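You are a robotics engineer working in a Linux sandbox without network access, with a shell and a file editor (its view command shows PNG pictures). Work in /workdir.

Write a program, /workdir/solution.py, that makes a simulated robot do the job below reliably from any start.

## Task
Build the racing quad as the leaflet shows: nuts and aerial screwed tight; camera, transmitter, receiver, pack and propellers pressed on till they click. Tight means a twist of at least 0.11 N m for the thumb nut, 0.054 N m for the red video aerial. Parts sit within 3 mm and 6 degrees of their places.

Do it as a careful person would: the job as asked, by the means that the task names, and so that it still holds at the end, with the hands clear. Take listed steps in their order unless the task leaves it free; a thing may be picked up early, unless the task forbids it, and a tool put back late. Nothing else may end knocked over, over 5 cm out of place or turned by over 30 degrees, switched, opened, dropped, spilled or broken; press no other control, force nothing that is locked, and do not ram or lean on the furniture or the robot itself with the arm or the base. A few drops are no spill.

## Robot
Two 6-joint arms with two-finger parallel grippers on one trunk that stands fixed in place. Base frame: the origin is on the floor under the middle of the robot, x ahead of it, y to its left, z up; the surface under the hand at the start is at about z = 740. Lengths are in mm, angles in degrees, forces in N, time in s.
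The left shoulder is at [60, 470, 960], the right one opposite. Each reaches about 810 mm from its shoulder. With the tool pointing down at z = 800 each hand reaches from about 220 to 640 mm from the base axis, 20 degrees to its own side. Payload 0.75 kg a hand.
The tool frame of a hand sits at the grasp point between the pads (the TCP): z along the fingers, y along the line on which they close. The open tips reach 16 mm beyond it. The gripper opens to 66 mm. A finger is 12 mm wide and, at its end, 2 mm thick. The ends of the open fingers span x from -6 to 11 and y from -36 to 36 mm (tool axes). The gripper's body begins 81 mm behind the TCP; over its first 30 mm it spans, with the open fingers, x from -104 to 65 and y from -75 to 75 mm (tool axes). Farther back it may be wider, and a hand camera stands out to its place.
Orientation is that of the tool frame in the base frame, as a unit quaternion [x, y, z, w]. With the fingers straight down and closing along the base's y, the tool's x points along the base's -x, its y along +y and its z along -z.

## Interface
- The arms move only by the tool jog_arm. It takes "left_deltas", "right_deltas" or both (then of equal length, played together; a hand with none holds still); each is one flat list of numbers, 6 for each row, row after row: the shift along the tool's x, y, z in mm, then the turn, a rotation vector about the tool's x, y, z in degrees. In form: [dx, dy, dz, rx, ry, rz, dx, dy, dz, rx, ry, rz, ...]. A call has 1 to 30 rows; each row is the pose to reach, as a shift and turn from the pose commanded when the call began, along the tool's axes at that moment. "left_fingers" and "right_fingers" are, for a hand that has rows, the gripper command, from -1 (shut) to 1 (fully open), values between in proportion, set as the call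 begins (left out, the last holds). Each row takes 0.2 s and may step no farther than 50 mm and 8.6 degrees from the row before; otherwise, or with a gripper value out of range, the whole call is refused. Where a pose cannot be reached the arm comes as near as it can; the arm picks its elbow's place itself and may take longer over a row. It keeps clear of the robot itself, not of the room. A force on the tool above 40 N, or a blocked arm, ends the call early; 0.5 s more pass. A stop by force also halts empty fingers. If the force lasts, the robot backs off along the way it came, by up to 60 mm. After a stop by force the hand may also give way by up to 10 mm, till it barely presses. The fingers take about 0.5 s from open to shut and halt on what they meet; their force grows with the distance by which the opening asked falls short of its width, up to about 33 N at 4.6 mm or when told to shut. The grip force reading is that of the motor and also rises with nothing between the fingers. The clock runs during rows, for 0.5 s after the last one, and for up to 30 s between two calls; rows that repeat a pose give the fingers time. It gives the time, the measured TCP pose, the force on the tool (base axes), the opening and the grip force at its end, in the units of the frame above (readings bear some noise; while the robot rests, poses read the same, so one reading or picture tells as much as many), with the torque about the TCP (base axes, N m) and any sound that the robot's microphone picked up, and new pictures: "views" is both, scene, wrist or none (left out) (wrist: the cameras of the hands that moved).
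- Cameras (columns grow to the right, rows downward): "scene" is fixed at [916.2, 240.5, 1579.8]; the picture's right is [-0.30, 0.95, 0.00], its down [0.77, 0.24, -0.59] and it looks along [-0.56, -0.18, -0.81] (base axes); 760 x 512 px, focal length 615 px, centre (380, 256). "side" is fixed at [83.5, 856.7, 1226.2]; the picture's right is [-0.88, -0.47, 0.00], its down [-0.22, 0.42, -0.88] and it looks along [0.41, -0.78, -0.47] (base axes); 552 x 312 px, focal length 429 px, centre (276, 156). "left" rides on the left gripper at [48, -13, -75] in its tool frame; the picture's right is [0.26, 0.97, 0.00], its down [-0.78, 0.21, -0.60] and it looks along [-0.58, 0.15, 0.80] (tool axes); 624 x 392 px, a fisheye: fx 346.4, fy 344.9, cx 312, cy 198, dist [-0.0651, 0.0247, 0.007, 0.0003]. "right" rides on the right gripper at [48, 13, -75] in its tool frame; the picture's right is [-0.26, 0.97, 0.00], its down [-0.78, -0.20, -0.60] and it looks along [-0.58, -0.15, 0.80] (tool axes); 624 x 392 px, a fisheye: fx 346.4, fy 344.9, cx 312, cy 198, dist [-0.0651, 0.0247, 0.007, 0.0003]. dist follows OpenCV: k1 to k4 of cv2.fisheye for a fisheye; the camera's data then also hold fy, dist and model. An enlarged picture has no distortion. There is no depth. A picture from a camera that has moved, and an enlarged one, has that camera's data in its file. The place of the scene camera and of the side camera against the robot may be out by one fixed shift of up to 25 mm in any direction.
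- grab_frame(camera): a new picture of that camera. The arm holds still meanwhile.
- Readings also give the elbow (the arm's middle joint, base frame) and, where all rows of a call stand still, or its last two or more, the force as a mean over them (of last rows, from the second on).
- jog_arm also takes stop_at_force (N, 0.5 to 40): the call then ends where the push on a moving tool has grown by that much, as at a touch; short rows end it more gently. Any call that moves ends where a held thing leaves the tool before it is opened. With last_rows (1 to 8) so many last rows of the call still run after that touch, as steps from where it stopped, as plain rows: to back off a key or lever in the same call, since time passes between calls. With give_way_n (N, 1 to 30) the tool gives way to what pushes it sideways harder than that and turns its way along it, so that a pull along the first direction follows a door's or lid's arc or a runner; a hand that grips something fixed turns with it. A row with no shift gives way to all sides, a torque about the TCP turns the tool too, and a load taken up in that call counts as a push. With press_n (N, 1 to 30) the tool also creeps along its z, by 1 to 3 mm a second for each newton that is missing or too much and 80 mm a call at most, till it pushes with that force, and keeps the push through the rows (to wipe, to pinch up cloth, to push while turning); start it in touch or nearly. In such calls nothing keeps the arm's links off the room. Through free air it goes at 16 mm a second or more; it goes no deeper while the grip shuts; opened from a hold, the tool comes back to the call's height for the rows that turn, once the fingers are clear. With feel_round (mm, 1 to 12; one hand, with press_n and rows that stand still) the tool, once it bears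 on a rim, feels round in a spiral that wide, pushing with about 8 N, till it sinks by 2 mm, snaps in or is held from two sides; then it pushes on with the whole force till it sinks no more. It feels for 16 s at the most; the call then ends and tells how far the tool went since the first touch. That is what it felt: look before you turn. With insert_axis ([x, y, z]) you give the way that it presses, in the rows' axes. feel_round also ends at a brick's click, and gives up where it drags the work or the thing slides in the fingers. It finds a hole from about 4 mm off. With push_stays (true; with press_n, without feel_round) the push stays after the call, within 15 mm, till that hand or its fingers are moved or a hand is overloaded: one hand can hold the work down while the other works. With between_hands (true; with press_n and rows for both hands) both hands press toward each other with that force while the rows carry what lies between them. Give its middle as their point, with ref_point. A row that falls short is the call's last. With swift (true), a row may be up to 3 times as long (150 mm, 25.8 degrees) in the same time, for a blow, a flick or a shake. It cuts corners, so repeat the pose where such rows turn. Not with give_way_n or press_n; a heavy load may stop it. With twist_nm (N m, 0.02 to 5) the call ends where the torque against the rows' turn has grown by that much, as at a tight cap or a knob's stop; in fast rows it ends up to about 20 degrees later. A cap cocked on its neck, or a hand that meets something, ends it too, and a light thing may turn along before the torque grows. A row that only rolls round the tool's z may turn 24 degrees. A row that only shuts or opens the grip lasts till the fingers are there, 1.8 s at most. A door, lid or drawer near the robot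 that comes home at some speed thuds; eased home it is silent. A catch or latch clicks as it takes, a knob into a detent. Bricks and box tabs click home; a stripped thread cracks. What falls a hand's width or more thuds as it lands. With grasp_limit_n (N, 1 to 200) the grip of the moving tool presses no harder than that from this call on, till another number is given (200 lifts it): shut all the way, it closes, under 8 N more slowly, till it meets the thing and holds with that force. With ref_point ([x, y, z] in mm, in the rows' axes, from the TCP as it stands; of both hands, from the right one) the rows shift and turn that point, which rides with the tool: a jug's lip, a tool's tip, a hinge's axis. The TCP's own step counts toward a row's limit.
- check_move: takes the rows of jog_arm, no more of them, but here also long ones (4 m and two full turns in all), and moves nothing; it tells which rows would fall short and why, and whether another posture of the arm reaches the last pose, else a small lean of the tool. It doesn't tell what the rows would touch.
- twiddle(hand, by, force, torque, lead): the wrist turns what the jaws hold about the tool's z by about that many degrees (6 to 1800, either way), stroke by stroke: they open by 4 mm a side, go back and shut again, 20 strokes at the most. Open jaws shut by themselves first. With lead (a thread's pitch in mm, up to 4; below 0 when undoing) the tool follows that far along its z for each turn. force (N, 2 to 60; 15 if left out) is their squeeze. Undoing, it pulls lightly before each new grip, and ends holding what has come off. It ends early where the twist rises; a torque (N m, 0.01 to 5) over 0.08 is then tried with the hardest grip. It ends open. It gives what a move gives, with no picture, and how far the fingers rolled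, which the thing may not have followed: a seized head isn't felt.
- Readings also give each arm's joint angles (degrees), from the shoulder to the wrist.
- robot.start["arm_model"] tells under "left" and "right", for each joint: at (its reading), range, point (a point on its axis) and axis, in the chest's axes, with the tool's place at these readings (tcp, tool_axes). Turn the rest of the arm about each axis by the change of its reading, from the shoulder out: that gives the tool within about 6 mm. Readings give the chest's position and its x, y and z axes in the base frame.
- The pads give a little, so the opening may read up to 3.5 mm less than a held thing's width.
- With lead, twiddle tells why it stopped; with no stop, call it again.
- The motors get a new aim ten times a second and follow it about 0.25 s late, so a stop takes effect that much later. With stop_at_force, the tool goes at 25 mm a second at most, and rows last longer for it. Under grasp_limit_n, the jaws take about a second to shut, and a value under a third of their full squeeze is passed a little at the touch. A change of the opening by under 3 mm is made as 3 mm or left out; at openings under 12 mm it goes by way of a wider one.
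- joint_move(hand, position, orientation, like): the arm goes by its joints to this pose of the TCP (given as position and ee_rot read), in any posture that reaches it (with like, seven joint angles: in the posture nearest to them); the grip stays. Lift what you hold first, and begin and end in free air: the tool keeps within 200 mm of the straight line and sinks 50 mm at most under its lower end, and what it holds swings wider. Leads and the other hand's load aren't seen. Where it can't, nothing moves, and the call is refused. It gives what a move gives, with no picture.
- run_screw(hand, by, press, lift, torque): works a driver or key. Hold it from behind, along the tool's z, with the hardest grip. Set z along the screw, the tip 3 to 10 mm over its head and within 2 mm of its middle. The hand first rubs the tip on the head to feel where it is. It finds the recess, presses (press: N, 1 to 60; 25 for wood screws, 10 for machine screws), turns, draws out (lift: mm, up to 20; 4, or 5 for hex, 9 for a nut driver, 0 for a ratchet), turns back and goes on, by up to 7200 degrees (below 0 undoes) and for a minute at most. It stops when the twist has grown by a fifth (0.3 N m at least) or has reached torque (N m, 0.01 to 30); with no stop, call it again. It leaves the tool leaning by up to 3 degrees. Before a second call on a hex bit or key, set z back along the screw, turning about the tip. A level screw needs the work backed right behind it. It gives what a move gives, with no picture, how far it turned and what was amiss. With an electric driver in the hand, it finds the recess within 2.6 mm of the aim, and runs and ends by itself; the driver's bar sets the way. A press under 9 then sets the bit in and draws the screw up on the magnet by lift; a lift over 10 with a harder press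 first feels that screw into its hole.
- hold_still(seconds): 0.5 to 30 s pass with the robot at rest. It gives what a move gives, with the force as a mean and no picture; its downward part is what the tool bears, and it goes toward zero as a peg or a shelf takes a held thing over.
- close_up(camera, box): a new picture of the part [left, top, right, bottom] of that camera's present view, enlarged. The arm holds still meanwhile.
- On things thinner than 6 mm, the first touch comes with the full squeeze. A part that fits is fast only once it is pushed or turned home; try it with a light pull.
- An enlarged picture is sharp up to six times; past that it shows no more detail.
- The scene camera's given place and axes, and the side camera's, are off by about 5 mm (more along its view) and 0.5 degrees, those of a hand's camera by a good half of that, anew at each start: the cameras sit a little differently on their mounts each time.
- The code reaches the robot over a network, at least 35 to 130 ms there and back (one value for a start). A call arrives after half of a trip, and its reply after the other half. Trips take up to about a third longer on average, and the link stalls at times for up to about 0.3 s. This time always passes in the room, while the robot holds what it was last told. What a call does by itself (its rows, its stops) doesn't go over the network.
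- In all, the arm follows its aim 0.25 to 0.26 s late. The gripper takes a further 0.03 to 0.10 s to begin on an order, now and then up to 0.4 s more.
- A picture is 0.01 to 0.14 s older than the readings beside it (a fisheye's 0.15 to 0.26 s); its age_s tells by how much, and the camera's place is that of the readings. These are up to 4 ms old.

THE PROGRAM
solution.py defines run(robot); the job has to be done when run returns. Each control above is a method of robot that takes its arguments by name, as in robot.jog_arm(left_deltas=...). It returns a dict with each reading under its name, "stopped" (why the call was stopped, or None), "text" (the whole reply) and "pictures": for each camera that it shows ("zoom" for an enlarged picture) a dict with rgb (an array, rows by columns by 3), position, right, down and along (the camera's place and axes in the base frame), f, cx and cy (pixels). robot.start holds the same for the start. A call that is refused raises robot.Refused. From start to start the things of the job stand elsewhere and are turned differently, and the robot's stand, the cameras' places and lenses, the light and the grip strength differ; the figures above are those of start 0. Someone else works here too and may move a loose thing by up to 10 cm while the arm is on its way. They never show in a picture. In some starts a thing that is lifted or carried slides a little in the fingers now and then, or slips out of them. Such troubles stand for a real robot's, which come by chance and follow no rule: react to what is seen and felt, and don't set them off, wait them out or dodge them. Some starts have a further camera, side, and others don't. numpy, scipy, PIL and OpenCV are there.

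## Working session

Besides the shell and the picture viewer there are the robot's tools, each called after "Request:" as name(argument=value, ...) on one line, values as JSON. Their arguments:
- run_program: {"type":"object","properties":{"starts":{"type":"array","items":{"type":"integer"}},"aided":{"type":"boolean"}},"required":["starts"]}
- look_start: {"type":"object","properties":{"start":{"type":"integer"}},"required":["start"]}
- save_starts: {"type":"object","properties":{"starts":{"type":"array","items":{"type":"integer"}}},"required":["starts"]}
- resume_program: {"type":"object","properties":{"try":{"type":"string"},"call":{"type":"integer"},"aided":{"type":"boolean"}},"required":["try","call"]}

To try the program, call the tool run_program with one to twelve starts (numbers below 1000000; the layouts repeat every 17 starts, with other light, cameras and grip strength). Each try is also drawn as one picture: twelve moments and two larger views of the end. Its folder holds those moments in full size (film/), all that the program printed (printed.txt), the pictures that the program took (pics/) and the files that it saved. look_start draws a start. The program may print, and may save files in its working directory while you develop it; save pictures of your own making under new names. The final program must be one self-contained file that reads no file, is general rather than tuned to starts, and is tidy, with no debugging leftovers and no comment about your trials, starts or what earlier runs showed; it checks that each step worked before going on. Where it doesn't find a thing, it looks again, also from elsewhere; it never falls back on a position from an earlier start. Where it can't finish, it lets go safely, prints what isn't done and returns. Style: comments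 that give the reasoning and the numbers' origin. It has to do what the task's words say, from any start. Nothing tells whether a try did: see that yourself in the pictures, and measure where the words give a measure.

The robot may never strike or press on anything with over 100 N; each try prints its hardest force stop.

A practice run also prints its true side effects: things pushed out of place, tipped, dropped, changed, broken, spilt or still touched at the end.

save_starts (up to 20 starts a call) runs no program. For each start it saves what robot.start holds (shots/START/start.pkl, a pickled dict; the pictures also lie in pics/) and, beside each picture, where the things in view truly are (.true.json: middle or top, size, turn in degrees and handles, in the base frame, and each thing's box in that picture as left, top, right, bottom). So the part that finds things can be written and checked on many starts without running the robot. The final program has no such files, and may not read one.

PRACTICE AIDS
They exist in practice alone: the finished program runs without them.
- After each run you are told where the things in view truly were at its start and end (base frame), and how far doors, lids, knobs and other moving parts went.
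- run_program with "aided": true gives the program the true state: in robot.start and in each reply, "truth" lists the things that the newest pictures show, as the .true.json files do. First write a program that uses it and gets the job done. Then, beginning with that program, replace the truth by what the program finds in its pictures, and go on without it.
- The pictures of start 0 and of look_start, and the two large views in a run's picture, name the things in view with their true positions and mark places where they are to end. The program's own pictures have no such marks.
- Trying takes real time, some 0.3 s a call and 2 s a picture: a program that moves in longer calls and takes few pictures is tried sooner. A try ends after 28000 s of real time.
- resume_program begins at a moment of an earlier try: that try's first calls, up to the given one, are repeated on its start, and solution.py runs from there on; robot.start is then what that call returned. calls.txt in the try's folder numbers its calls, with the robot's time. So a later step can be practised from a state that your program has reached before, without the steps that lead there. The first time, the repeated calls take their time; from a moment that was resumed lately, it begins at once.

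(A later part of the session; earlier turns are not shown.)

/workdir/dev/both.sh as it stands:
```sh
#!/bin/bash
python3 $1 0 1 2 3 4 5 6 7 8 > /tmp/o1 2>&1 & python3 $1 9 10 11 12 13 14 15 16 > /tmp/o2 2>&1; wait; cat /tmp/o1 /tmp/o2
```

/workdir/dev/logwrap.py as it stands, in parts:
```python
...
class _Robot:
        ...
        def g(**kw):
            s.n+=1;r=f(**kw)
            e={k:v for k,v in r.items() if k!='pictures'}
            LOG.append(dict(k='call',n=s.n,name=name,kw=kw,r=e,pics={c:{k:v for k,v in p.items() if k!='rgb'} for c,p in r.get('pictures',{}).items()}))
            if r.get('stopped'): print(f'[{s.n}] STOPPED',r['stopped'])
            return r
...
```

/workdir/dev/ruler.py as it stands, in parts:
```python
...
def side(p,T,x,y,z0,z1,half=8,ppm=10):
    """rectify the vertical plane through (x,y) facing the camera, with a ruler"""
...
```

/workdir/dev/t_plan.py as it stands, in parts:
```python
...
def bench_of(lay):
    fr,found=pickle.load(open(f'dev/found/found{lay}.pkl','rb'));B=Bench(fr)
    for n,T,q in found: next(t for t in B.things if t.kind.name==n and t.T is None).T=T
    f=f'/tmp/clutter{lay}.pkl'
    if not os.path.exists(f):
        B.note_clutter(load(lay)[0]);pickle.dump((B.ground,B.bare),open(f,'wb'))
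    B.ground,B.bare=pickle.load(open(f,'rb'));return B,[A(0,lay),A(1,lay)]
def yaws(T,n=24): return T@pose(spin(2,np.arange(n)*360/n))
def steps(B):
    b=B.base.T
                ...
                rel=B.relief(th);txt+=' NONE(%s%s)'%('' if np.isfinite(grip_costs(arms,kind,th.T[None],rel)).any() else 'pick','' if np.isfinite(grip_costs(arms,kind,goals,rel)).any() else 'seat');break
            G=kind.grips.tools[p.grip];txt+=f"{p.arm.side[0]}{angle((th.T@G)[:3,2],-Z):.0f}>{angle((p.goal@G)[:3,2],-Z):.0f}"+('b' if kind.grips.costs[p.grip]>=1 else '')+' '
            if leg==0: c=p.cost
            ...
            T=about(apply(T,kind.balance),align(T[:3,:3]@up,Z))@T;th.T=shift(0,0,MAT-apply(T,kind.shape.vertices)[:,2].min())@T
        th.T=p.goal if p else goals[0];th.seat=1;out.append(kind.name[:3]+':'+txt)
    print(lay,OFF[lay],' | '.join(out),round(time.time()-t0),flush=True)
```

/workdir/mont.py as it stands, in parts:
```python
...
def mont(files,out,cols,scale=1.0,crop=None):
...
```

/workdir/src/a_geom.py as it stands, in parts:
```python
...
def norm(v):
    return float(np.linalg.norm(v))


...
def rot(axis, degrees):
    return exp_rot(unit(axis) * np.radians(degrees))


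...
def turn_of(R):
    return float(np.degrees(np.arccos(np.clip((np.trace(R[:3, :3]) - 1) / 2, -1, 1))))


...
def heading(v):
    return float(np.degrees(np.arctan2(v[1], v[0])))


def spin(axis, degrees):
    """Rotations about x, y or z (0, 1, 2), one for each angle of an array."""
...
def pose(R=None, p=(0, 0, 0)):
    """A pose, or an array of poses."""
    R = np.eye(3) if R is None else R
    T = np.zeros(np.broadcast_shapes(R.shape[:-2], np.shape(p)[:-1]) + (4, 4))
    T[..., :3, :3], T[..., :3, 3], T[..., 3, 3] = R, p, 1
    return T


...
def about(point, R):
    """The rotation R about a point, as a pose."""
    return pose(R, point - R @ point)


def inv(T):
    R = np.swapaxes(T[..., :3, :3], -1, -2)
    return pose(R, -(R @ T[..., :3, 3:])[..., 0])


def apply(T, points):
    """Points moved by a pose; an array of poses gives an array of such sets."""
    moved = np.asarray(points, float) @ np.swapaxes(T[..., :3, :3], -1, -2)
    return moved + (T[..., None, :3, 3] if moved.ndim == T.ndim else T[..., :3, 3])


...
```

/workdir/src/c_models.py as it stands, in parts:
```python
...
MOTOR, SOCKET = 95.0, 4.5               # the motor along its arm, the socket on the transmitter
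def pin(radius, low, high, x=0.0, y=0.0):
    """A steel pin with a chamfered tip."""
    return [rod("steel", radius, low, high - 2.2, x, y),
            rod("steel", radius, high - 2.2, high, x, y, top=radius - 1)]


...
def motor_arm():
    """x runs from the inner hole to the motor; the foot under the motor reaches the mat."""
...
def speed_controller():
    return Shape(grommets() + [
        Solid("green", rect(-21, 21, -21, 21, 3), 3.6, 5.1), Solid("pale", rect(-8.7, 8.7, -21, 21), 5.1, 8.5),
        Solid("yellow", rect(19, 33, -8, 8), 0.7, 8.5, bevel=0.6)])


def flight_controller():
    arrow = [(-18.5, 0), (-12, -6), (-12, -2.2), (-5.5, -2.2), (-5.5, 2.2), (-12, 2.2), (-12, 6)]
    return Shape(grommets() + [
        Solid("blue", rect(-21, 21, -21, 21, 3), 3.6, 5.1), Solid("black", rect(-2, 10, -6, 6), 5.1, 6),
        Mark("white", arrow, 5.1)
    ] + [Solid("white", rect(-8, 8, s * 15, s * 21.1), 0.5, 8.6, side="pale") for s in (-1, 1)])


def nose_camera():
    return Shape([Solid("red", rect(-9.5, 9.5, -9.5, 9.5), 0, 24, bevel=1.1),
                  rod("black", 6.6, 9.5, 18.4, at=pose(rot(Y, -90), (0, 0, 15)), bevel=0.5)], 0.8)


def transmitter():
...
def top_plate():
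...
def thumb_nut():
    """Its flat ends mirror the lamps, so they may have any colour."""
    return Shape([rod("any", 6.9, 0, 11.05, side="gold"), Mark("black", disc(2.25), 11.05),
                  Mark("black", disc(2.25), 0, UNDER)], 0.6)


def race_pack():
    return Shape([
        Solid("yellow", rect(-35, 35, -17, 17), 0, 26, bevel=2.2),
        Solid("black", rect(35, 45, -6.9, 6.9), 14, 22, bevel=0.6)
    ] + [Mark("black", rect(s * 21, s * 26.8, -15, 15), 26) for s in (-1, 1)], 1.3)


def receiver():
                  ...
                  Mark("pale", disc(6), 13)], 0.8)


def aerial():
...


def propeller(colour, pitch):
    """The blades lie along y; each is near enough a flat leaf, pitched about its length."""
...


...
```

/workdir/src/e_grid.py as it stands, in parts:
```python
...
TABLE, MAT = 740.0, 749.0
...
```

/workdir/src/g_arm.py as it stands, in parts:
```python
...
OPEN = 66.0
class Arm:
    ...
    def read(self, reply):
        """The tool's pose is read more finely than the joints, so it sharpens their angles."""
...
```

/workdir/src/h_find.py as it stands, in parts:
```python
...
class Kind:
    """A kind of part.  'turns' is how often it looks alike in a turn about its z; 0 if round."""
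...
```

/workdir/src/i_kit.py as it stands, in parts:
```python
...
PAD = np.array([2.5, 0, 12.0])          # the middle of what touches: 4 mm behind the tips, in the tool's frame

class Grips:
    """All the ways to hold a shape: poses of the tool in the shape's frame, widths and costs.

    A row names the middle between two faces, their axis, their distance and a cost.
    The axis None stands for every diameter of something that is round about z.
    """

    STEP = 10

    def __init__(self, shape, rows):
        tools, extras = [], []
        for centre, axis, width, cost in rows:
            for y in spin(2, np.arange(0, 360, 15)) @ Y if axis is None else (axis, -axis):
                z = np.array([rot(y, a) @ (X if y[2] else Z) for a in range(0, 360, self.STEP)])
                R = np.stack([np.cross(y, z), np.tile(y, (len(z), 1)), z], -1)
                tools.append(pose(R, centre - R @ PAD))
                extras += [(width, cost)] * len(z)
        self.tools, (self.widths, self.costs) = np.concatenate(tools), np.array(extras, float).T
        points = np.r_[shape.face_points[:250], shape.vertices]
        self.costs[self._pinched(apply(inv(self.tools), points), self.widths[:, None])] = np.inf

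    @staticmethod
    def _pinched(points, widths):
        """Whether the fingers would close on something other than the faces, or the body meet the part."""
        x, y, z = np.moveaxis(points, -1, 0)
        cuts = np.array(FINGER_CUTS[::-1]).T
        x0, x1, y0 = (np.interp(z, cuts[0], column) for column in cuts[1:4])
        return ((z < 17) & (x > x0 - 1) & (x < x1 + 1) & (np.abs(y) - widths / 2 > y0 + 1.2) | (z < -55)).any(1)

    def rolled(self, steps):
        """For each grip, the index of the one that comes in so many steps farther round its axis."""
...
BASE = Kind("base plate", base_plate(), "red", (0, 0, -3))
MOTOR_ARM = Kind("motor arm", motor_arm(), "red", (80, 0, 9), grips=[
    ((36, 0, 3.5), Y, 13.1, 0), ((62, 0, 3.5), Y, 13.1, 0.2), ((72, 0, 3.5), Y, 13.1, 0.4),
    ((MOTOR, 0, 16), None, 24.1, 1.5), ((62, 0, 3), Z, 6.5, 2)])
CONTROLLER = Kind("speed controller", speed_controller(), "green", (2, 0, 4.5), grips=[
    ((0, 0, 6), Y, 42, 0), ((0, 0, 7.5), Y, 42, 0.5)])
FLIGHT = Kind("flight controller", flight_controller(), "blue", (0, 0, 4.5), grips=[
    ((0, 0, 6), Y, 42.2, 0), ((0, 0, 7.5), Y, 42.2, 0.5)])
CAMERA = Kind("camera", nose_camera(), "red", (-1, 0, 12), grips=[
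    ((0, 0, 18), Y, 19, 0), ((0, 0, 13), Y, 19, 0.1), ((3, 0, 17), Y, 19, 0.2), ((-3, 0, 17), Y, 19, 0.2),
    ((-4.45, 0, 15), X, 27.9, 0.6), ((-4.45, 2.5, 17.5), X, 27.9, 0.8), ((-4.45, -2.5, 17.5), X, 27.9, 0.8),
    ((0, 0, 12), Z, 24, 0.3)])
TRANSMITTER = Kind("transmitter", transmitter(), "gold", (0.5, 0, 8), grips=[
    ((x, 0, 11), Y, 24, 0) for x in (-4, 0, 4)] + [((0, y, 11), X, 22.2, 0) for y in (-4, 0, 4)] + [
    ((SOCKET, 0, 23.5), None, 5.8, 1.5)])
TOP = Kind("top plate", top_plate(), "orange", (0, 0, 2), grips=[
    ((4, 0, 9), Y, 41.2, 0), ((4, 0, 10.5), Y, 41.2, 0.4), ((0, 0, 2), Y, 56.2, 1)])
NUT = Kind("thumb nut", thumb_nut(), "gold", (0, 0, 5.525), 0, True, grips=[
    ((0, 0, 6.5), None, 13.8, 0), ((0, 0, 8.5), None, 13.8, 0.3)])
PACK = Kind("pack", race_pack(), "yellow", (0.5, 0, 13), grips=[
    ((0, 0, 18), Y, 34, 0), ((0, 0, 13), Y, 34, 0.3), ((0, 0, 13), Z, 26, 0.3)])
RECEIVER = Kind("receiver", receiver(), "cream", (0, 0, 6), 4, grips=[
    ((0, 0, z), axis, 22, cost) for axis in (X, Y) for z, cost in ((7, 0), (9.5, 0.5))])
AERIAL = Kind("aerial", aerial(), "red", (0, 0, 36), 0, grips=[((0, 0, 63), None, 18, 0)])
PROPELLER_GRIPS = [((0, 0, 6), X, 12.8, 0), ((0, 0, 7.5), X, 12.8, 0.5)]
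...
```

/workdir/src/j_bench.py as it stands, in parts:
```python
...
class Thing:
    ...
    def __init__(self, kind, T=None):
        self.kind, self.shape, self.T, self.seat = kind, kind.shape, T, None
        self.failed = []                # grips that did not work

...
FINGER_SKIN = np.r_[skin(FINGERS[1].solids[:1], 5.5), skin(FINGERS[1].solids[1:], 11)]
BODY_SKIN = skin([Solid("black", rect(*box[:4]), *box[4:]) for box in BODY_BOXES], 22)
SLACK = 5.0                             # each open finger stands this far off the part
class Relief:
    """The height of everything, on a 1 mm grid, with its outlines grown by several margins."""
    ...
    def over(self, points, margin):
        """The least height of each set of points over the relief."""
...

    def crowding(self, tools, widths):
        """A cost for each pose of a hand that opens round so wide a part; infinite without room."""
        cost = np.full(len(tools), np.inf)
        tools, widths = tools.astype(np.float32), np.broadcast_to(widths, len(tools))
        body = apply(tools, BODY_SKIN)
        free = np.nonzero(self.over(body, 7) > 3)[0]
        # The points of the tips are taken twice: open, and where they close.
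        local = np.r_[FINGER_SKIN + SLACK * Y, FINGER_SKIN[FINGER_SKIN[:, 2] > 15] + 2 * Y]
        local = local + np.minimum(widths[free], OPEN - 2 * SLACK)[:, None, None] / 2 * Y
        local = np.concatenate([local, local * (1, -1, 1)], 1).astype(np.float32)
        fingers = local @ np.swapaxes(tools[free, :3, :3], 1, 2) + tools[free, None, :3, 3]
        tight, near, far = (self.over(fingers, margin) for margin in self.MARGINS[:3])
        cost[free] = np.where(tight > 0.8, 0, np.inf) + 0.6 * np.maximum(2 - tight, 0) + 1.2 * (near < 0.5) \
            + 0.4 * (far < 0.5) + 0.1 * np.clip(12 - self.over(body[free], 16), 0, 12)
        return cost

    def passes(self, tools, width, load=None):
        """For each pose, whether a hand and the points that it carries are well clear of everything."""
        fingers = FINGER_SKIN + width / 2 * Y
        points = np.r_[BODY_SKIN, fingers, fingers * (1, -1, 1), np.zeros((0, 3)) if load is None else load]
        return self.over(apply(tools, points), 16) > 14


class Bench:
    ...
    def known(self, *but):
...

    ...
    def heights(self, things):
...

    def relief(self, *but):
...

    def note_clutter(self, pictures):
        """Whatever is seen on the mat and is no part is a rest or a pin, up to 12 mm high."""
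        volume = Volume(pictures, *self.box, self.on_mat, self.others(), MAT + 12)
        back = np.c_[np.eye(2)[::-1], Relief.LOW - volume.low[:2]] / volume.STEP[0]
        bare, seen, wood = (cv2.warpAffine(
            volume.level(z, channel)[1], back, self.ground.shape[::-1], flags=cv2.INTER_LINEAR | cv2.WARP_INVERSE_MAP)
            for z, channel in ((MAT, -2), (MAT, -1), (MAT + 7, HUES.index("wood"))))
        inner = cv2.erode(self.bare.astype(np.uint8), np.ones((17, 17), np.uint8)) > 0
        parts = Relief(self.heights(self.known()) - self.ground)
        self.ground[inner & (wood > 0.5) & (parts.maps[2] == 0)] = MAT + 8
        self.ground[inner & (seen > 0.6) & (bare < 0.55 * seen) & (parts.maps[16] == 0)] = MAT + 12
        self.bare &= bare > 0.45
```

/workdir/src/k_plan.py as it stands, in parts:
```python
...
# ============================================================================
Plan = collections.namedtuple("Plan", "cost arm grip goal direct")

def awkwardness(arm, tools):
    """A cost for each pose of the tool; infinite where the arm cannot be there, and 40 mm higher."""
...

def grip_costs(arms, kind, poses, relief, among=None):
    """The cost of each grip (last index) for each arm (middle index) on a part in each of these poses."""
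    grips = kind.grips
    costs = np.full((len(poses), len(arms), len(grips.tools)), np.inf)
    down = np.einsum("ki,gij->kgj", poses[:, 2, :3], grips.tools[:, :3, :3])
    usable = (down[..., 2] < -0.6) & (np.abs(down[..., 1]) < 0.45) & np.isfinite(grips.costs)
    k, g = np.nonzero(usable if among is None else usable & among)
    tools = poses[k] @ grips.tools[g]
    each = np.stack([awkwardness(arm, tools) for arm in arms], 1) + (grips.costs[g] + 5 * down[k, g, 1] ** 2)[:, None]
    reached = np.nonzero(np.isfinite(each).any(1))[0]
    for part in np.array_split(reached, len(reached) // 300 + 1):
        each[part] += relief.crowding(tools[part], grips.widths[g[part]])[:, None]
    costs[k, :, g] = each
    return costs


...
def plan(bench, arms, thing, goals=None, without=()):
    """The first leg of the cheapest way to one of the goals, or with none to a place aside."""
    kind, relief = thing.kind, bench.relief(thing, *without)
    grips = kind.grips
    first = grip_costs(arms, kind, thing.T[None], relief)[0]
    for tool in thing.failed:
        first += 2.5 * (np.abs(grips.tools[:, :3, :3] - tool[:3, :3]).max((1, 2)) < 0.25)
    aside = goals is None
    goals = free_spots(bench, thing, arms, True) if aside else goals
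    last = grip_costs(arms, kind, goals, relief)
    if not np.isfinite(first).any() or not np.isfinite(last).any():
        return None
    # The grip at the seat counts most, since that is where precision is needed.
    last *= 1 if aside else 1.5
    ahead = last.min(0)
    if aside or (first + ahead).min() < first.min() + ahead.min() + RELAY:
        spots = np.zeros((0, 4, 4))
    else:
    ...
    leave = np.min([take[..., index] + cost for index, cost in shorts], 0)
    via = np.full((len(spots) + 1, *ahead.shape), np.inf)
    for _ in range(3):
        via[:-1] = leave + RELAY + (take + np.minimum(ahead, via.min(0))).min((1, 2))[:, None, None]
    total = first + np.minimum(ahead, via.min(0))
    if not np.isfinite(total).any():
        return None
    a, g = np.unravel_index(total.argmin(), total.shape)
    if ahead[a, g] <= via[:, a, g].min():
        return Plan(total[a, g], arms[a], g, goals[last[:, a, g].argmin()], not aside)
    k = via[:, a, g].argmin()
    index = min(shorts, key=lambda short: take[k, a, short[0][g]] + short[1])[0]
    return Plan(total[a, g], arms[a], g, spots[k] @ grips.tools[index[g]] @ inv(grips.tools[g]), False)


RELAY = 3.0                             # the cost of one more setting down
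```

```bash
cd /workdir && rm -f /tmp/clutter*; dev/both.sh dev/t_plan.py
```

```text
0 (0, 100) mot:l5>0 c1 | mot:l1>0 c1 | mot:l30>30b c8 | mot:l1>0 c1 | spe:l6>20 c1 | fli:l0>0 c0 | tra:l1>0 l40>40 l20>20b c15 | cam:l10>10 c1 | top:l0>0 c0 | thu:l10>10 c4 | thu:r49>30 l0>0 c15 | thu:r2>0 l20>20 c6 | thu:r2>0 l10>10 c4 | rec: NONE(pickseat) | pac: NONE(pick) | aer:r10>10 l20>20 c4 | pur:r10>10 c2 | gre:r0>0 l20>20 c6 | gre:r40>40 c5 | pur:r1>0 l20>20 c6 5
1 (50, -100) mot:l10>15 r5>0 c4 | mot:l20>20 c3 | mot:l20>25 r21>20b c9 | mot:l20>25 r45>40b c14 | speed unseen | fli: NONE(pick) | tra:r31>40 r20>20b c15 | cam:l30>50 r0>0 c10 | top:r14>0 r10>10 c4 | thu:r1>0 c1 | thu:r1>0 c1 | thu:r19>20 c2 | thu:r18>20 c2 | rec: NONE(seat) | pac:r10>10 c0 | aer:r30>30 c1 | pur:r1>0 c1 | gre:r9>10 c2 | gre:r10>10 c2 | pur:r1>0 l20>20 l50>50 c23 5
2 (-50, 0) mot:l1>5 r5>10 c4 | mot:l0>0 c1 | mot:l1>5 r10>10b c7 | mot:l10>10b c4 | spe:r6>10 c2 | fli:l10>10 c1 | tra:l24>50b l20>20b c15 | cam:l39>40 l10>10 c10 | top:l10>10 c1 | thu:r2>0 c1 | thu:r11>10 c1 | thu:l30>30 c3 | thu:r27>30 c3 | rec: NONE(seat) | pac:r10>10 c0 | aer:r20>20 c1 | pur:r0>0 c1 | gre:r20>20 c2 | gre:r10>10 c2 | pur:r30>30 l10>10 c10 5
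3 (0, -50) mot:l10>5 r5>0 c4 | mot:l10>10 c1 | mot:l10>15 r10>10b c7 | mot:l33>49b l29>30b c18 | spe: NONE(pick) | fli: NONE(pick) | tra:l40>40 r20>20b c13 | cam:r41>40 r10>10 c9 | top: NONE() | thu:r1>0 c2 | thu:r10>10 c1 | thu:r17>20 c2 | thu:r19>20 c4 | rec: NONE(seat) | pac:r40>40 r10>10 c8 | aer:r30>30 c1 | pur:r1>0 c1 | gre:r11>10 c2 | gre:r11>10 c2 | pur:r30>30 l20>20 c9 6
4 (-50, 0) mot:l10>5 r5>0 c4 | mot:l0>0 c1 | mot:l10>5 r10>10b c7 | mot:l10>10b c4 | spe:l9>10 c2 | fli:l9>10 c1 | tra:l39>40 l20>20b c12 | cam:r12>20 r40>40 r10>10 c14 | top:l10>10 c1 | thu:r3>0 c1 | thu:l1>0 c3 | thu:r18>20 c2 | thu:r28>30 c3 | rec: NONE(pickseat) | pac:r10>10 c1 | aer:r30>30 c1 | pur:r0>0 c1 | gre:r20>20 c2 | gre:r10>10 c2 | pur:r1>0 l10>10 c5 6
5 (0, 50) mot:l16>10 c4 | mot:l1>0 c1 | mot:l2>5 r29>30b c8 | mot:l15>10b c4 | speed unseen | fli:l9>10 c1 | trans unseen | cam:l26>0 r40>40 l10>10 c14 | top:l2>10 c0 | thu:l2>0 c1 | thu: NONE(pick) | thu:r1>0 l20>20 c5 | thu:r2>0 l20>20 c5 | rec: NONE(pickseat) | pac:r10>10 l40>40 c6 | aer:r40>40 c3 | pur:r1>0 c1 | gre:r0>0 l0>0 c4 | gre:r30>30 c4 | pur:r1>0 l10>10 c5 5
6 (-50, -100) mot:l10>15 r5>10 c4 | mot:l10>10 c1 | mot:l2>5 r15>20 c4 | mot:l29>30b c5 | spe:r1>0 c0 | fli: NONE(pick) | tra:r39>40 r10>10 c10 | cam:r19>20 r40>40 r10>10 c13 | top:l10>10 r20>20 c4 | thu:r1>0 c1 | thu:r10>10 c2 | thu:r1>0 c1 | thu:r9>10 c2 | rec: NONE(seat) | pac:r1>0 c0 | aer:r10>10 c0 | pur:r1>0 c1 | gre:r1>0 c1 | gre:r1>0 c1 | pur:r20>20 c4 6
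7 (-50, -50) mot:l5>5 r5>10 c4 | mot:l0>0 c1 | mot:l0>5 r14>10b c7 | mot:l20>20b c4 | spe:r3>0 c1 | fli:l0>0 r0>0 c3 | tra:r33>40 r10>10b c13 | cam:l40>40 r10>10 c9 | top:l30>30 c2 | thu:r2>0 c1 | thu:r1>0 c1 | thu:r1>0 c1 | thu: NONE() | rec: NONE(seat) | pac: NONE(pick) | aer:r10>10 c0 | pur:r0>0 c1 | gre:r1>0 c1 | gre:r1>0 c1 | pur:r29>30 c6 6
8 (0, 50) mot:l1>5 r5>0 c4 | mot:l0>0 c1 | mot:l1>5 r22>20b c8 | mot:l10>10b c4 | spe: NONE(pick) | fli:l10>10 c1 | tra:l41>40 l20>20b c14 | cam:r41>50 c6 | top:l14>10 c0 | thu:l0>0 c3 | thu:r21>20 c3 | thu:r29>30 c3 | thu:r2>0 l20>20 c6 | rec: NONE(seat) | pac:r1>0 r30>30 c6 | aer:r40>40 c3 | pur:r1>0 c1 | gre:r30>30 c4 | gre:r20>20 c3 | pur: NONE() 5
9 (50, -50) mot:l37>40b r5>0 c12 | mot:l10>10 c1 | mot:l1>5 r19>20b c8 | mot:l30>30b c7 | spe:l0>0 r20>20 c6 | fli:l1>0 r20>20 c6 | tra: NONE(seat) | cam:r13>40 r40>50 c11 | top: NONE() | thu:r1>0 c1 | thu:r10>10 c1 | thu:r29>30 c3 | thu:r39>40 c7 | rec: NONE(seat) | pac:r23>10 c3 | aer:r30>30 c1 | pur:r1>0 c1 | gre:r10>10 c2 | gre:r20>20 c2 | pur:r30>30 l30>30 c12 5
10 (0, 100) mot:l0>0 c1 | mot:l1>0 c4 | mot:l20>20 c4 | motor unseen | spe:l0>0 c0 | fli:l18>0 c2 | tra:r40>40 l10>10b c12 | cam:l31>40 l10>10 c10 | top:l6>0 c0 | thu:l1>0 c1 | thu:l0>0 c1 | thu: NONE(pick) | thu:r18>20 l10>10 c5 | rec: NONE(seat) | pac:r41>40 l30>30 c7 | aer:r10>10 l20>20 c4 | pur:r10>10 c2 | gre:r20>20 l0>0 c7 | gre:r40>40 c5 | pur:r20>20 l10>10 c6 4
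11 (-50, 0) mot:l1>5 r5>10 c4 | mot:l0>0 c1 | mot:l0>5 r10>10b c7 | mot:l10>10b c4 | spe:l10>10 c3 | fli: NONE(pick) | tra:r2>0 l40>40 l20>20b c15 | cam:r19>20 r40>40 r10>10 c13 | top:l10>10 c0 | thu:l2>0 c2 | thu:r10>10 c1 | thu:r19>20 c2 | thu: NONE() | rec: NONE(seat) | pac:r20>20 c1 | aer:r30>30 c1 | pur:r1>0 c1 | gre:r20>20 c2 | gre:r10>10 c2 | pur:r1>0 l10>10 c5 8
12 (0, -50) mot:l34>30b c7 | mot:l6>1b c4 | mot:l10>5 r17>20b c8 | mot:l0>5 r45>40b c17 | spe:r1>1 c3 | fli: NONE(pick) | tra:r41>40 r20>20b c13 | cam: NONE(pick) | top:l30>31 c5 | thu:r1>1 c1 | thu:r21>21 c3 | thu:r20>21 c2 | thu:r30>30 c3 | rec: NONE(pickseat) | pac:r10>11 c0 | aer:r20>20 c1 | pur:r1>1 c1 | gre:r10>10 c2 | gre:r10>11 c2 | pur:r30>30 l20>20 c8 6
13 (0, -50) mot:l0>5 r15>10 c5 | mot:l2>0 c1 | mot:l1>5 r11>10b c8 | mot:l30>30b c5 | spe:r6>10 c1 | fli:l1>0 r20>20 c6 | tra:l14>40 l40>40 r20>20b c17 | cam:l32>40 r10>10 c10 | top:l10>10 l40>40 c7 | thu:r2>0 c1 | thu:l20>20 c3 | thu:r18>20 c2 | thu:r20>20 c2 | rec: NONE(seat) | pac: NONE(pick) | aer:r20>20 c1 | pur:r0>0 c1 | gre:r10>10 c2 | gre:r10>10 c2 | pur:r30>30 l20>20 c9 7
14 (-50, -100) mot:l10>5 r5>0 c4 | mot:l20>20 c1 | mot:l0>5 r5>10 c4 | mot:l29>30b c5 | spe:l3>0 r20>20 c7 | fli:l10>10 r20>20 c6 | tra:l28>30 l40>40 r10>10b c16 | cam:r28>40 r0>0 c10 | top:l0>0 r30>30 c5 | thu:r3>0 c1 | thu:r2>0 c1 | thu: NONE(pick) | thu:r7>10 c1 | rec: NONE(seat) | pac:r10>10 c0 | aer:r10>10 c0 | pur:r1>0 c1 | gre:r1>0 c1 | gre:r1>0 c1 | pur:r20>20 c4 7
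15 (50, -50) mot:r10>0b c4 | mot:l10>10 c1 | mot:l10>15 r23>20b c8 | mot:l36>40b c7 | spe:l20>30 r10>10 c8 | fli: NONE(pick) | tra: NONE(seat) | cam:l31>50 r0>0 c10 | top: NONE() | thu:r2>0 c3 | thu:r9>10 c1 | thu:r18>20 c5 | thu:r29>30 c3 | rec: NONE(seat) | pac:r10>10 c2 | aer:r30>30 c1 | pur:r1>0 c1 | gre:r10>10 c2 | gre:r20>20 c2 | pur:r10>10 l30>30 c9 3
16 (0, 50) mot:l10>15 r5>0 c4 | mot:l1>0 c1 | mot:l1>5 r22>20b c8 | mot:l20>20b c4 | spe:l10>10 c4 | fli:l20>20 c2 | trans unseen | cam:r30>40 l10>10 c9 | top:l20>20 c1 | thu:r20>20 c2 | thu:l1>0 c3 | thu:l29>30 c3 | thu:r1>0 l30>30 c6 | rec: NONE(seat) | pac: NONE(pick) | aer:r40>40 c3 | pur:r1>0 c1 | gre:r30>30 c4 | gre:r20>20 c3 | pur: NONE() 4
```

```bash
cd /workdir && cat > /tmp/d.py <<'E'
exec(open('/workdir/dev/t_plan.py').read().split("\nif __name__")[0])
ims=[]
for lay in map(int,sys.argv[1:]):
    B,arms=bench_of(lay);H=B.heights(B.known());im=cv2.applyColorMap(np.clip((H-735)*5,0,255).astype(np.uint8),cv2.COLORMAP_JET);im[~B.bare&(H==MAT)]//=2;im[B.ground==MAT+8]=255;im[B.ground==MAT+12]=(255,0,255);c=(B.middle-Relief.LOW).astype(int);ims.append(im[c[0]-200:c[0]+160,c[1]-420:c[1]+420])
mont(ims,'pics/m.png',2,0.9)
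E
python3 /tmp/d.py 0 3 12 15
```

```text
(no output)
```

View /workdir/pics/m.png

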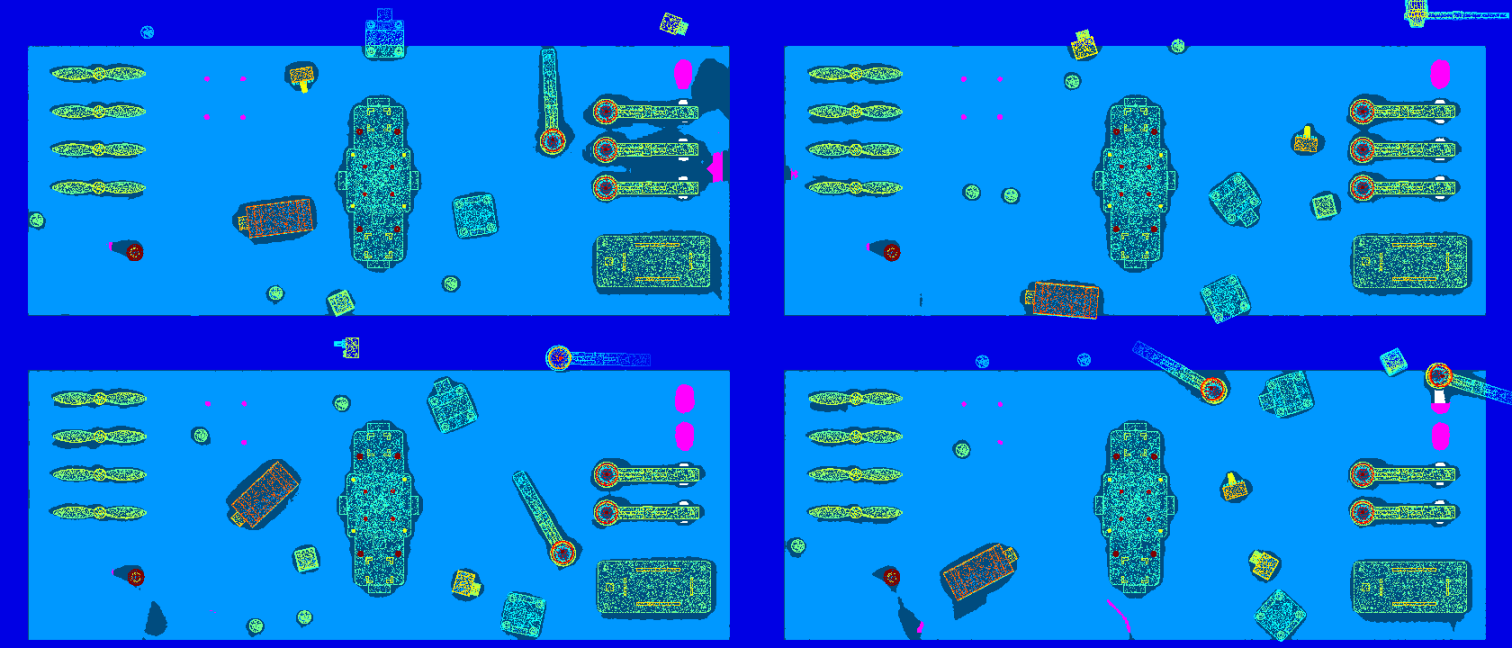

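```bash
cd /workdir && python3 - <<'E'
p='/workdir/src/i_kit.py';s=open(p).read()
a=s.index("class Grips");b=s.index("    @staticmethod\n    def _pinched")
s=s[:a]+'''class Grips:
    """All the ways to hold a shape: poses of the tool in the shape's frame, widths and costs.

    A row names the middle between two faces, their axis, their distance and a cost.
    The axis None stands for every diameter of something that is round about z.
    Each grip comes once more 2 mm shallower, for where the tips would meet the ground.
    """

    STEP = 10

    def __init__(self, shape, rows):
        tools, extras = [], []
        for (centre, axis, width, cost), shallow in itertools.product(rows, (0, 1)):
            for y in spin(2, np.arange(10 * shallow, 360, 20)) @ Y if axis is None else (axis, -axis):
                z = np.array([rot(y, a) @ (X if y[2] else Z) for a in range(5 * shallow, 360, self.STEP)])
                R = np.stack([np.cross(y, z), np.tile(y, (len(z), 1)), z], -1)
                tools.append(pose(R, centre - R @ (PAD + 2 * shallow * Z)))
                extras += [(width, cost + 0.6 * shallow)] * len(z)
        self.tools, (self.widths, self.costs) = np.concatenate(tools), np.array(extras, float).T
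        points = np.r_[shape.face_points[:250], shape.vertices]
        self.costs[self._pinched(apply(inv(self.tools), points), self.widths[:, None])] = np.inf

'''+s[b:]
a=s.index("MOTOR_ARM = Kind");b=s.index("KIT = ")
s=s[:a]+'''MOTOR_ARM = Kind("motor arm", motor_arm(), "red", (80, 0, 9), grips=[
    ((36, 0, 3), Y, 13.1, 0), ((62, 0, 3), Y, 13.1, 0.2), ((72, 0, 3), Y, 13.1, 0.4),
    ((MOTOR, 0, 16), None, 24.1, 1.5), ((62, 0, 3), Z, 6.5, 2)])
CONTROLLER = Kind("speed controller", speed_controller(), "green", (2, 0, 4.5), grips=[
    ((0, 0, 6), Y, 42, 0), ((6, 0, 5.5), X, 54, 1.5)])
FLIGHT = Kind("flight controller", flight_controller(), "blue", (0, 0, 4.5), grips=[
    ((0, 0, 6), Y, 42.2, 0), ((0, 0, 5.5), X, 42, 1.5)])
CAMERA = Kind("camera", nose_camera(), "red", (-1, 0, 12), grips=[
    ((0, 0, 18), Y, 19, 0), ((0, 0, 12), Y, 19, 0.1), ((-4.45, 0, 15), X, 27.9, 0.6), ((0, 0, 12), Z, 24, 0.3)])
TRANSMITTER = Kind("transmitter", transmitter(), "gold", (0.5, 0, 8), grips=[
    ((0, 0, 11), Y, 24, 0), ((0, 0, 11), X, 22.2, 0), ((0, 0, 8), Y, 24, 0.1), ((0, 0, 8), X, 22.2, 0.1),
    ((SOCKET, 0, 23.5), None, 5.8, 1.5)])
TOP = Kind("top plate", top_plate(), "orange", (0, 0, 2), grips=[
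    ((4, 0, 9.5), Y, 41.2, 0), ((0, 0, 2), Y, 56.2, 1), ((-12, 0, 9.5), Y, 41.2, 0.5), ((20, 0, 9.5), Y, 41.2, 0.5)])
NUT = Kind("thumb nut", thumb_nut(), "gold", (0, 0, 5.525), 0, True, grips=[((0, 0, 6.8), None, 13.8, 0)])
PACK = Kind("pack", race_pack(), "yellow", (0.5, 0, 13), grips=[
    ((0, 0, 18), Y, 34, 0), ((-16, 0, 18), Y, 34, 1), ((16, 0, 18), Y, 34, 1), ((0, 0, 13), Y, 34, 0.3),
    ((0, 0, 13), Z, 26, 0.3)])
RECEIVER = Kind("receiver", receiver(), "cream", (0, 0, 6), 4, grips=[((0, 0, 8), X, 22, 0), ((0, 0, 8), Y, 22, 0)])
AERIAL = Kind("aerial", aerial(), "red", (0, 0, 36), 0, grips=[((0, 0, 63), None, 18, 0)])
PURPLE, GREEN = (Kind(colour + " propeller", propeller(colour, pitch), colour, (0, 0, 4.45), 2, True,
                      grips=[((0, 0, 6.3), X, 12.8, 0)]) for colour, pitch in (("purple", -21), ("green", 21)))
'''+s[b:]
open(p,'w').write(s)

p='/workdir/src/j_bench.py';s=open(p).read()
a=s.index("    def crowding");b=s.index("    def passes")
s=s[:a]+'''    def finger_room(self, tools, openings, margins=(2,)):
        """The least height of the fingers over the relief, for each pose and each margin."""
        local = FINGER_SKIN + np.minimum(openings, OPEN)[:, None, None] / 2 * Y
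        local = np.concatenate([local, local * (1, -1, 1)], 1).astype(np.float32)
        points = local @ np.swapaxes(tools[:, :3, :3], 1, 2).astype(np.float32) + tools[:, None, :3, 3].astype(np.float32)
        cells = self.cells(points)
        return [(points[..., 2] - self.maps[margin].take(cells)).min(-1) for margin in margins]

    def crowding(self, tools, widths, least):
        """A cost for each pose of a hand round so wide a part; infinite without room for the least slack."""
        cost = np.full(len(tools), np.inf)
        body = apply(tools.astype(np.float32), BODY_SKIN)
        free = np.nonzero(self.over(body, 7) > 3)[0]
        tight = self.finger_room(tools[free], widths[free] + 2 * least)[0]
        free, tight = free[tight > 0.8], tight[tight > 0.8]
        wide = np.array(self.finger_room(tools[free], widths[free] + 2 * SLACK, self.MARGINS[:3]))
        cost[free] = 0.6 * np.maximum(2 - tight, 0) + (1.5, 1, 0.4) @ (wide < 0.5) \\
            + 0.1 * np.clip(12 - self.over(body[free], 16), 0, 12)
        return cost

    def opening(self, tool, width, least):
        """How wide to open round a part: by the full slack if there is room."""
        openings = np.minimum(width + 2 * np.linspace(SLACK, least, 4), OPEN)
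        clear = self.finger_room(np.array([tool] * 4), openings)[0] > 0.5
        return float(openings[clear.argmax() if clear.any() else -1])

'''+s[b:]
s=s.replace('''    def note_clutter(self''','''    def vacate(self, thing):
        """A part has left its place: the mat is bare there, unless the part stood on a rest or a pin."""
        under = Relief(self.heights([thing]) - self.ground)
        if thing.kind is AERIAL and thing.fresh or thing.T[2, 2] > 0.998 and thing.T[2, 3] > MAT + 5 and thing.fresh:
            self.ground[under.maps[2] > 0] = thing.T[2, 3] + (0 if thing.kind in (MOTOR_ARM, TOP) else 10)
        else:
            self.bare |= (under.maps[16] > 0) & (self.ground == MAT)
        thing.fresh = False

    def note_clutter(self''')
s=s.replace("        self.failed = []                # grips that did not work","        self.fresh = True               # it still lies where it was first seen\n        self.failed = []                # grips that did not work")
s=s.replace("(parts.maps[16] == 0)] = MAT + 12","(parts.maps[16] == 0)] = MAT + 12")
open(p,'w').write(s)

p='/workdir/src/k_plan.py';s=open(p).read()
s=s.replace('"cost arm grip goal direct")','"cost arm grip start goal direct")\nRELAY = 3.0                             # the cost of one more setting down')
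s=s.replace('''RELAY = 3.0                             # the cost of one more setting down


''','''

''',1) if False else s
s=s[:s.rindex("RELAY = 3.0")]
s=s.replace("def grip_costs(arms, kind, poses, relief, among=None):","def grip_costs(arms, kind, poses, relief, slack=3.0):")
s=s.replace("np.nonzero(usable if among is None else usable & among)","np.nonzero(usable)")
s=s.replace("relief.crowding(tools[part], grips.widths[g[part]])","relief.crowding(tools[part], grips.widths[g[part]], slack)")
s=s.replace('''    first = grip_costs(arms, kind, thing.T[None], relief)[0]
''','''    # Fingers that close a little askew turn a loose part into line with them, if it has the room.
    askew = np.array([0, -14, 14, -28, 28] if kind.turns and kind not in (PURPLE, GREEN) else [0])
    starts = np.array([about(apply(thing.T, kind.balance), rot(Z, turn)) @ thing.T for turn in askew])
    room = relief.over(apply(starts, kind.shape.edge_points[:300]), 2)
    firsts = grip_costs(arms, kind, starts, relief) \\
        + np.where(room > min(room[0], 0) - 1, (askew / 10.0) ** 2, np.inf)[:, None, None]
    first = firsts.min(0)
''')
s=s.replace("last = grip_costs(arms, kind, goals, relief)","last = grip_costs(arms, kind, goals, relief, 3.0 if aside else 0.5)")
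s=s.replace('''    if ahead[a, g] <= via[:, a, g].min():
        return Plan(total[a, g], arms[a], g, goals''','''    start = starts[firsts[:, a, g].argmin()]
    if ahead[a, g] <= via[:, a, g].min():
        return Plan(total[a, g], arms[a], g, start, goals''')
s=s.replace("return Plan(total[a, g], arms[a], g, spots[k]","return Plan(total[a, g], arms[a], g, start, spots[k]")
open(p,'w').write(s)
p='/workdir/dev/t_plan.py';s=open(p).read()
s=s.replace("G=kind.grips.tools[p.grip];txt+=f\"{p.arm.side[0]}","G=kind.grips.tools[p.grip];B.vacate(th);txt+='~'*(turn_of(inv(th.T)@p.start)>1)+f\"{p.arm.side[0]}")
s=s.replace("th.T=p.goal if p else goals[0];th.seat=1;out.append(kind.name[:3]+':'+txt)","th.T=p.goal if p else goals[0];th.seat=1\n        if p is None or c>THR: out.append(kind.name[:3]+':'+txt)").replace("def yaws","THR=9\ndef yaws")
open(p,'w').write(s)
E
dev/both.sh dev/t_plan.py
```

```text
0 (0, 100) tra:l1>0 l40>40 l20>20b c15 | thu:r44>25 l0>0 c13 | rec:~l35>35 l0>0 c17 8
1 (50, -100) mot:l0>5 l49>50b c15 | speed unseen | fli:l35>35b ~r10>10 c16 | tra:r26>45 r20>20b c14 | cam:l30>50 r10>10 c11 | rec:l32>30 r0>0 c9 | pur:r45>45 c12 10
2 (-50, 0) tra:l24>50b l20>20b c15 | cam:l44>35b l10>10 c10 9
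3 (0, -50) mot:l32>49b l30>30b c18 | fli: NONE(pick) | tra:l40>40 r25>25b c14 | cam:r41>40 r10>10 c9 12
4 (-50, 0) tra:l39>40 l20>20b c13 | cam:r12>20 r30>40 r10>10 c14 | rec: NONE(pickseat) 11
5 (0, 50) speed unseen | trans unseen | cam:l29>10 l40>40 l10>10 c14 | thu: NONE(pick) | rec: NONE(pickseat) 8
6 (-50, -100) tra:r39>40 r5>5 c9 | cam:r19>20 r40>40 r10>10 c13 12
7 (-50, -50) tra:r33>40 r10>10b c13 | pac:~r45>40 r0>0 c9 10
8 (0, 50) tra:l1>0 l40>40 l20>20b c16 12
9 (50, -50) mot:l39>39b r5>0 c12 | tra:l19>50 r25>25b c17 | cam:r13>40 r40>50 c11 | top:l10>10 r45>35b r20>20 c13 | rec:l33>20 r0>0 c10 | pur:r35>35 l35>35 c10 12
10 (0, 100) motor unseen | tra:r40>40 l20>20b c13 | cam:l31>40 l10>10 c10 | thu: NONE(pick) 6
11 (-50, 0) tra:r45>35 l20>20b c14 | cam:r19>20 l40>40 l10>10 c14 | thu:r5>18 l35>35 l20>20 c17 11
12 (0, -50) tra:r41>40 r20>20b c13 | cam: NONE(pick) | rec: NONE(pickseat) 8
13 (0, -50) tra:l33>20 l40>40 r20>20b c18 | cam:l32>40 r10>10 c10 11
14 (-50, -100) tra:l28>30 r40>40 r5>5 c16 | cam:r28>40 r20>20 c10 | thu: NONE(pick) 13
15 (50, -50) fli:~l35>25 r10>10 c11 | tra:l40>40 r25>25b c16 | cam:l31>40 r10>10 c10 8
16 (0, 50) trans unseen | cam:r30>40 l10>10 c9 | pac: NONE(pick) 7
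```

```bash
cd /workdir && cat > /tmp/d.py <<'E'
exec(open('/workdir/dev/t_plan.py').read().split("\nif __name__")[0])
for lay in map(int,sys.argv[1:]):
    B,arms=bench_of(lay)
    for t in B.things:
        if t.T is None: continue
        rel=B.relief(t);g=t.kind.grips;tools=t.T@g.tools;ok=(tools[:,2,2]<-.6)&np.isfinite(g.costs)&(abs(tools[:,2,1])<.45)
        aw=np.minimum(*[awkwardness(a,tools) for a in arms]);cr=rel.crowding(tools,g.widths,3)
        if not np.isfinite((aw+cr)[ok]).any() or t.kind is RECEIVER: print(lay,t.kind.name,t.centre,t.centre[:2]-B.middle,t.T[2],round(heading(t.T[:3,0])),ok.sum(),np.isfinite(aw[ok]).sum(),np.isfinite(cr[ok]).sum(),[round(norm((t.centre-a.shoulder)[:2])) for a in arms])
print(np.isfinite(RECEIVER.grips.costs).reshape(-1,36).astype(int))
E
python3 /tmp/d.py 3 4 5 10 12 14 16
```

```text
3 flight controller [611.84  60.3  753.72] [131.81 100.34] [ -0.05   0.01   1.   749.23] -155 86 8 24 [687, 765]
3 receiver [509.04 170.15 754.8 ] [ 29.  210.2] [  0.06  -0.06   1.   748.33] 14 84 57 52 [540, 782]
4 receiver [525.04 -80.6  755.47] [ 84.85 -80.51] [  0.09   0.03   1.   749.  ] 28 84 36 55 [721, 607]
5 receiver [594.21 -51.65 755.69] [114.09 -91.47] [  0.02   0.04   1.   749.19] 9 86 10 57 [747, 679]
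10 receiver [532.31 247.8  755.4 ] [ 52.27 147.63] [  0.04  -0.13   0.99 748.96] 79 86 64 54 [522, 859]
12 receiver [ 539.97 -121.    755.88] [ 60.05 -80.74] [  0.14  -0.01   0.99 749.44] 14 86 51 57 [761, 593]
14 receiver [367.57   8.91 755.75] [-72.59 109.26] [ -0.09  -0.06   0.99 749.29] 67 84 61 64 [554, 569]
16 pack [614.28  51.74 762.57] [134.12  11.85] [ -0.     0.04   1.   749.59] -114 168 0 130 [694, 761]
16 receiver [538.81 163.45 756.09] [ 58.65 123.55] [ -0.04  -0.01   1.   749.6 ] 12 86 46 65 [569, 794]
[[1 1 1 1 1 1 1 1 1 1 1 1 1 1 1 1 1 1 1 1 1 1 1 1 1 1 1 1 1 1 1 1 1 1 1 1]
 [1 1 1 1 1 1 1 1 1 1 1 1 1 1 1 1 1 1 1 1 1 1 1 1 1 1 1 1 1 1 1 1 1 1 1 1]
 [1 1 1 1 1 1 1 1 1 1 1 1 1 1 1 1 1 1 1 1 1 1 1 1 1 1 1 1 1 1 1 1 1 1 1 1]
 [1 1 1 1 1 1 1 1 1 1 1 1 1 1 1 1 1 1 1 1 1 1 1 1 1 1 1 1 1 1 1 1 1 1 1 1]
 [1 1 1 1 1 1 1 1 1 1 1 1 1 1 1 1 1 1 1 1 1 1 1 1 1 1 1 1 1 1 1 1 1 1 1 1]
 [1 1 1 1 1 1 1 1 1 1 1 1 1 1 1 1 1 1 1 1 1 1 1 1 1 1 1 1 1 1 1 1 1 1 1 1]
 [1 1 1 1 1 1 1 1 1 1 1 1 1 1 1 1 1 1 1 1 1 1 1 1 1 1 1 1 1 1 1 1 1 1 1 1]
 [1 1 1 1 1 1 1 1 1 1 1 1 1 1 1 1 1 1 1 1 1 1 1 1 1 1 1 1 1 1 1 1 1 1 1 1]]
```

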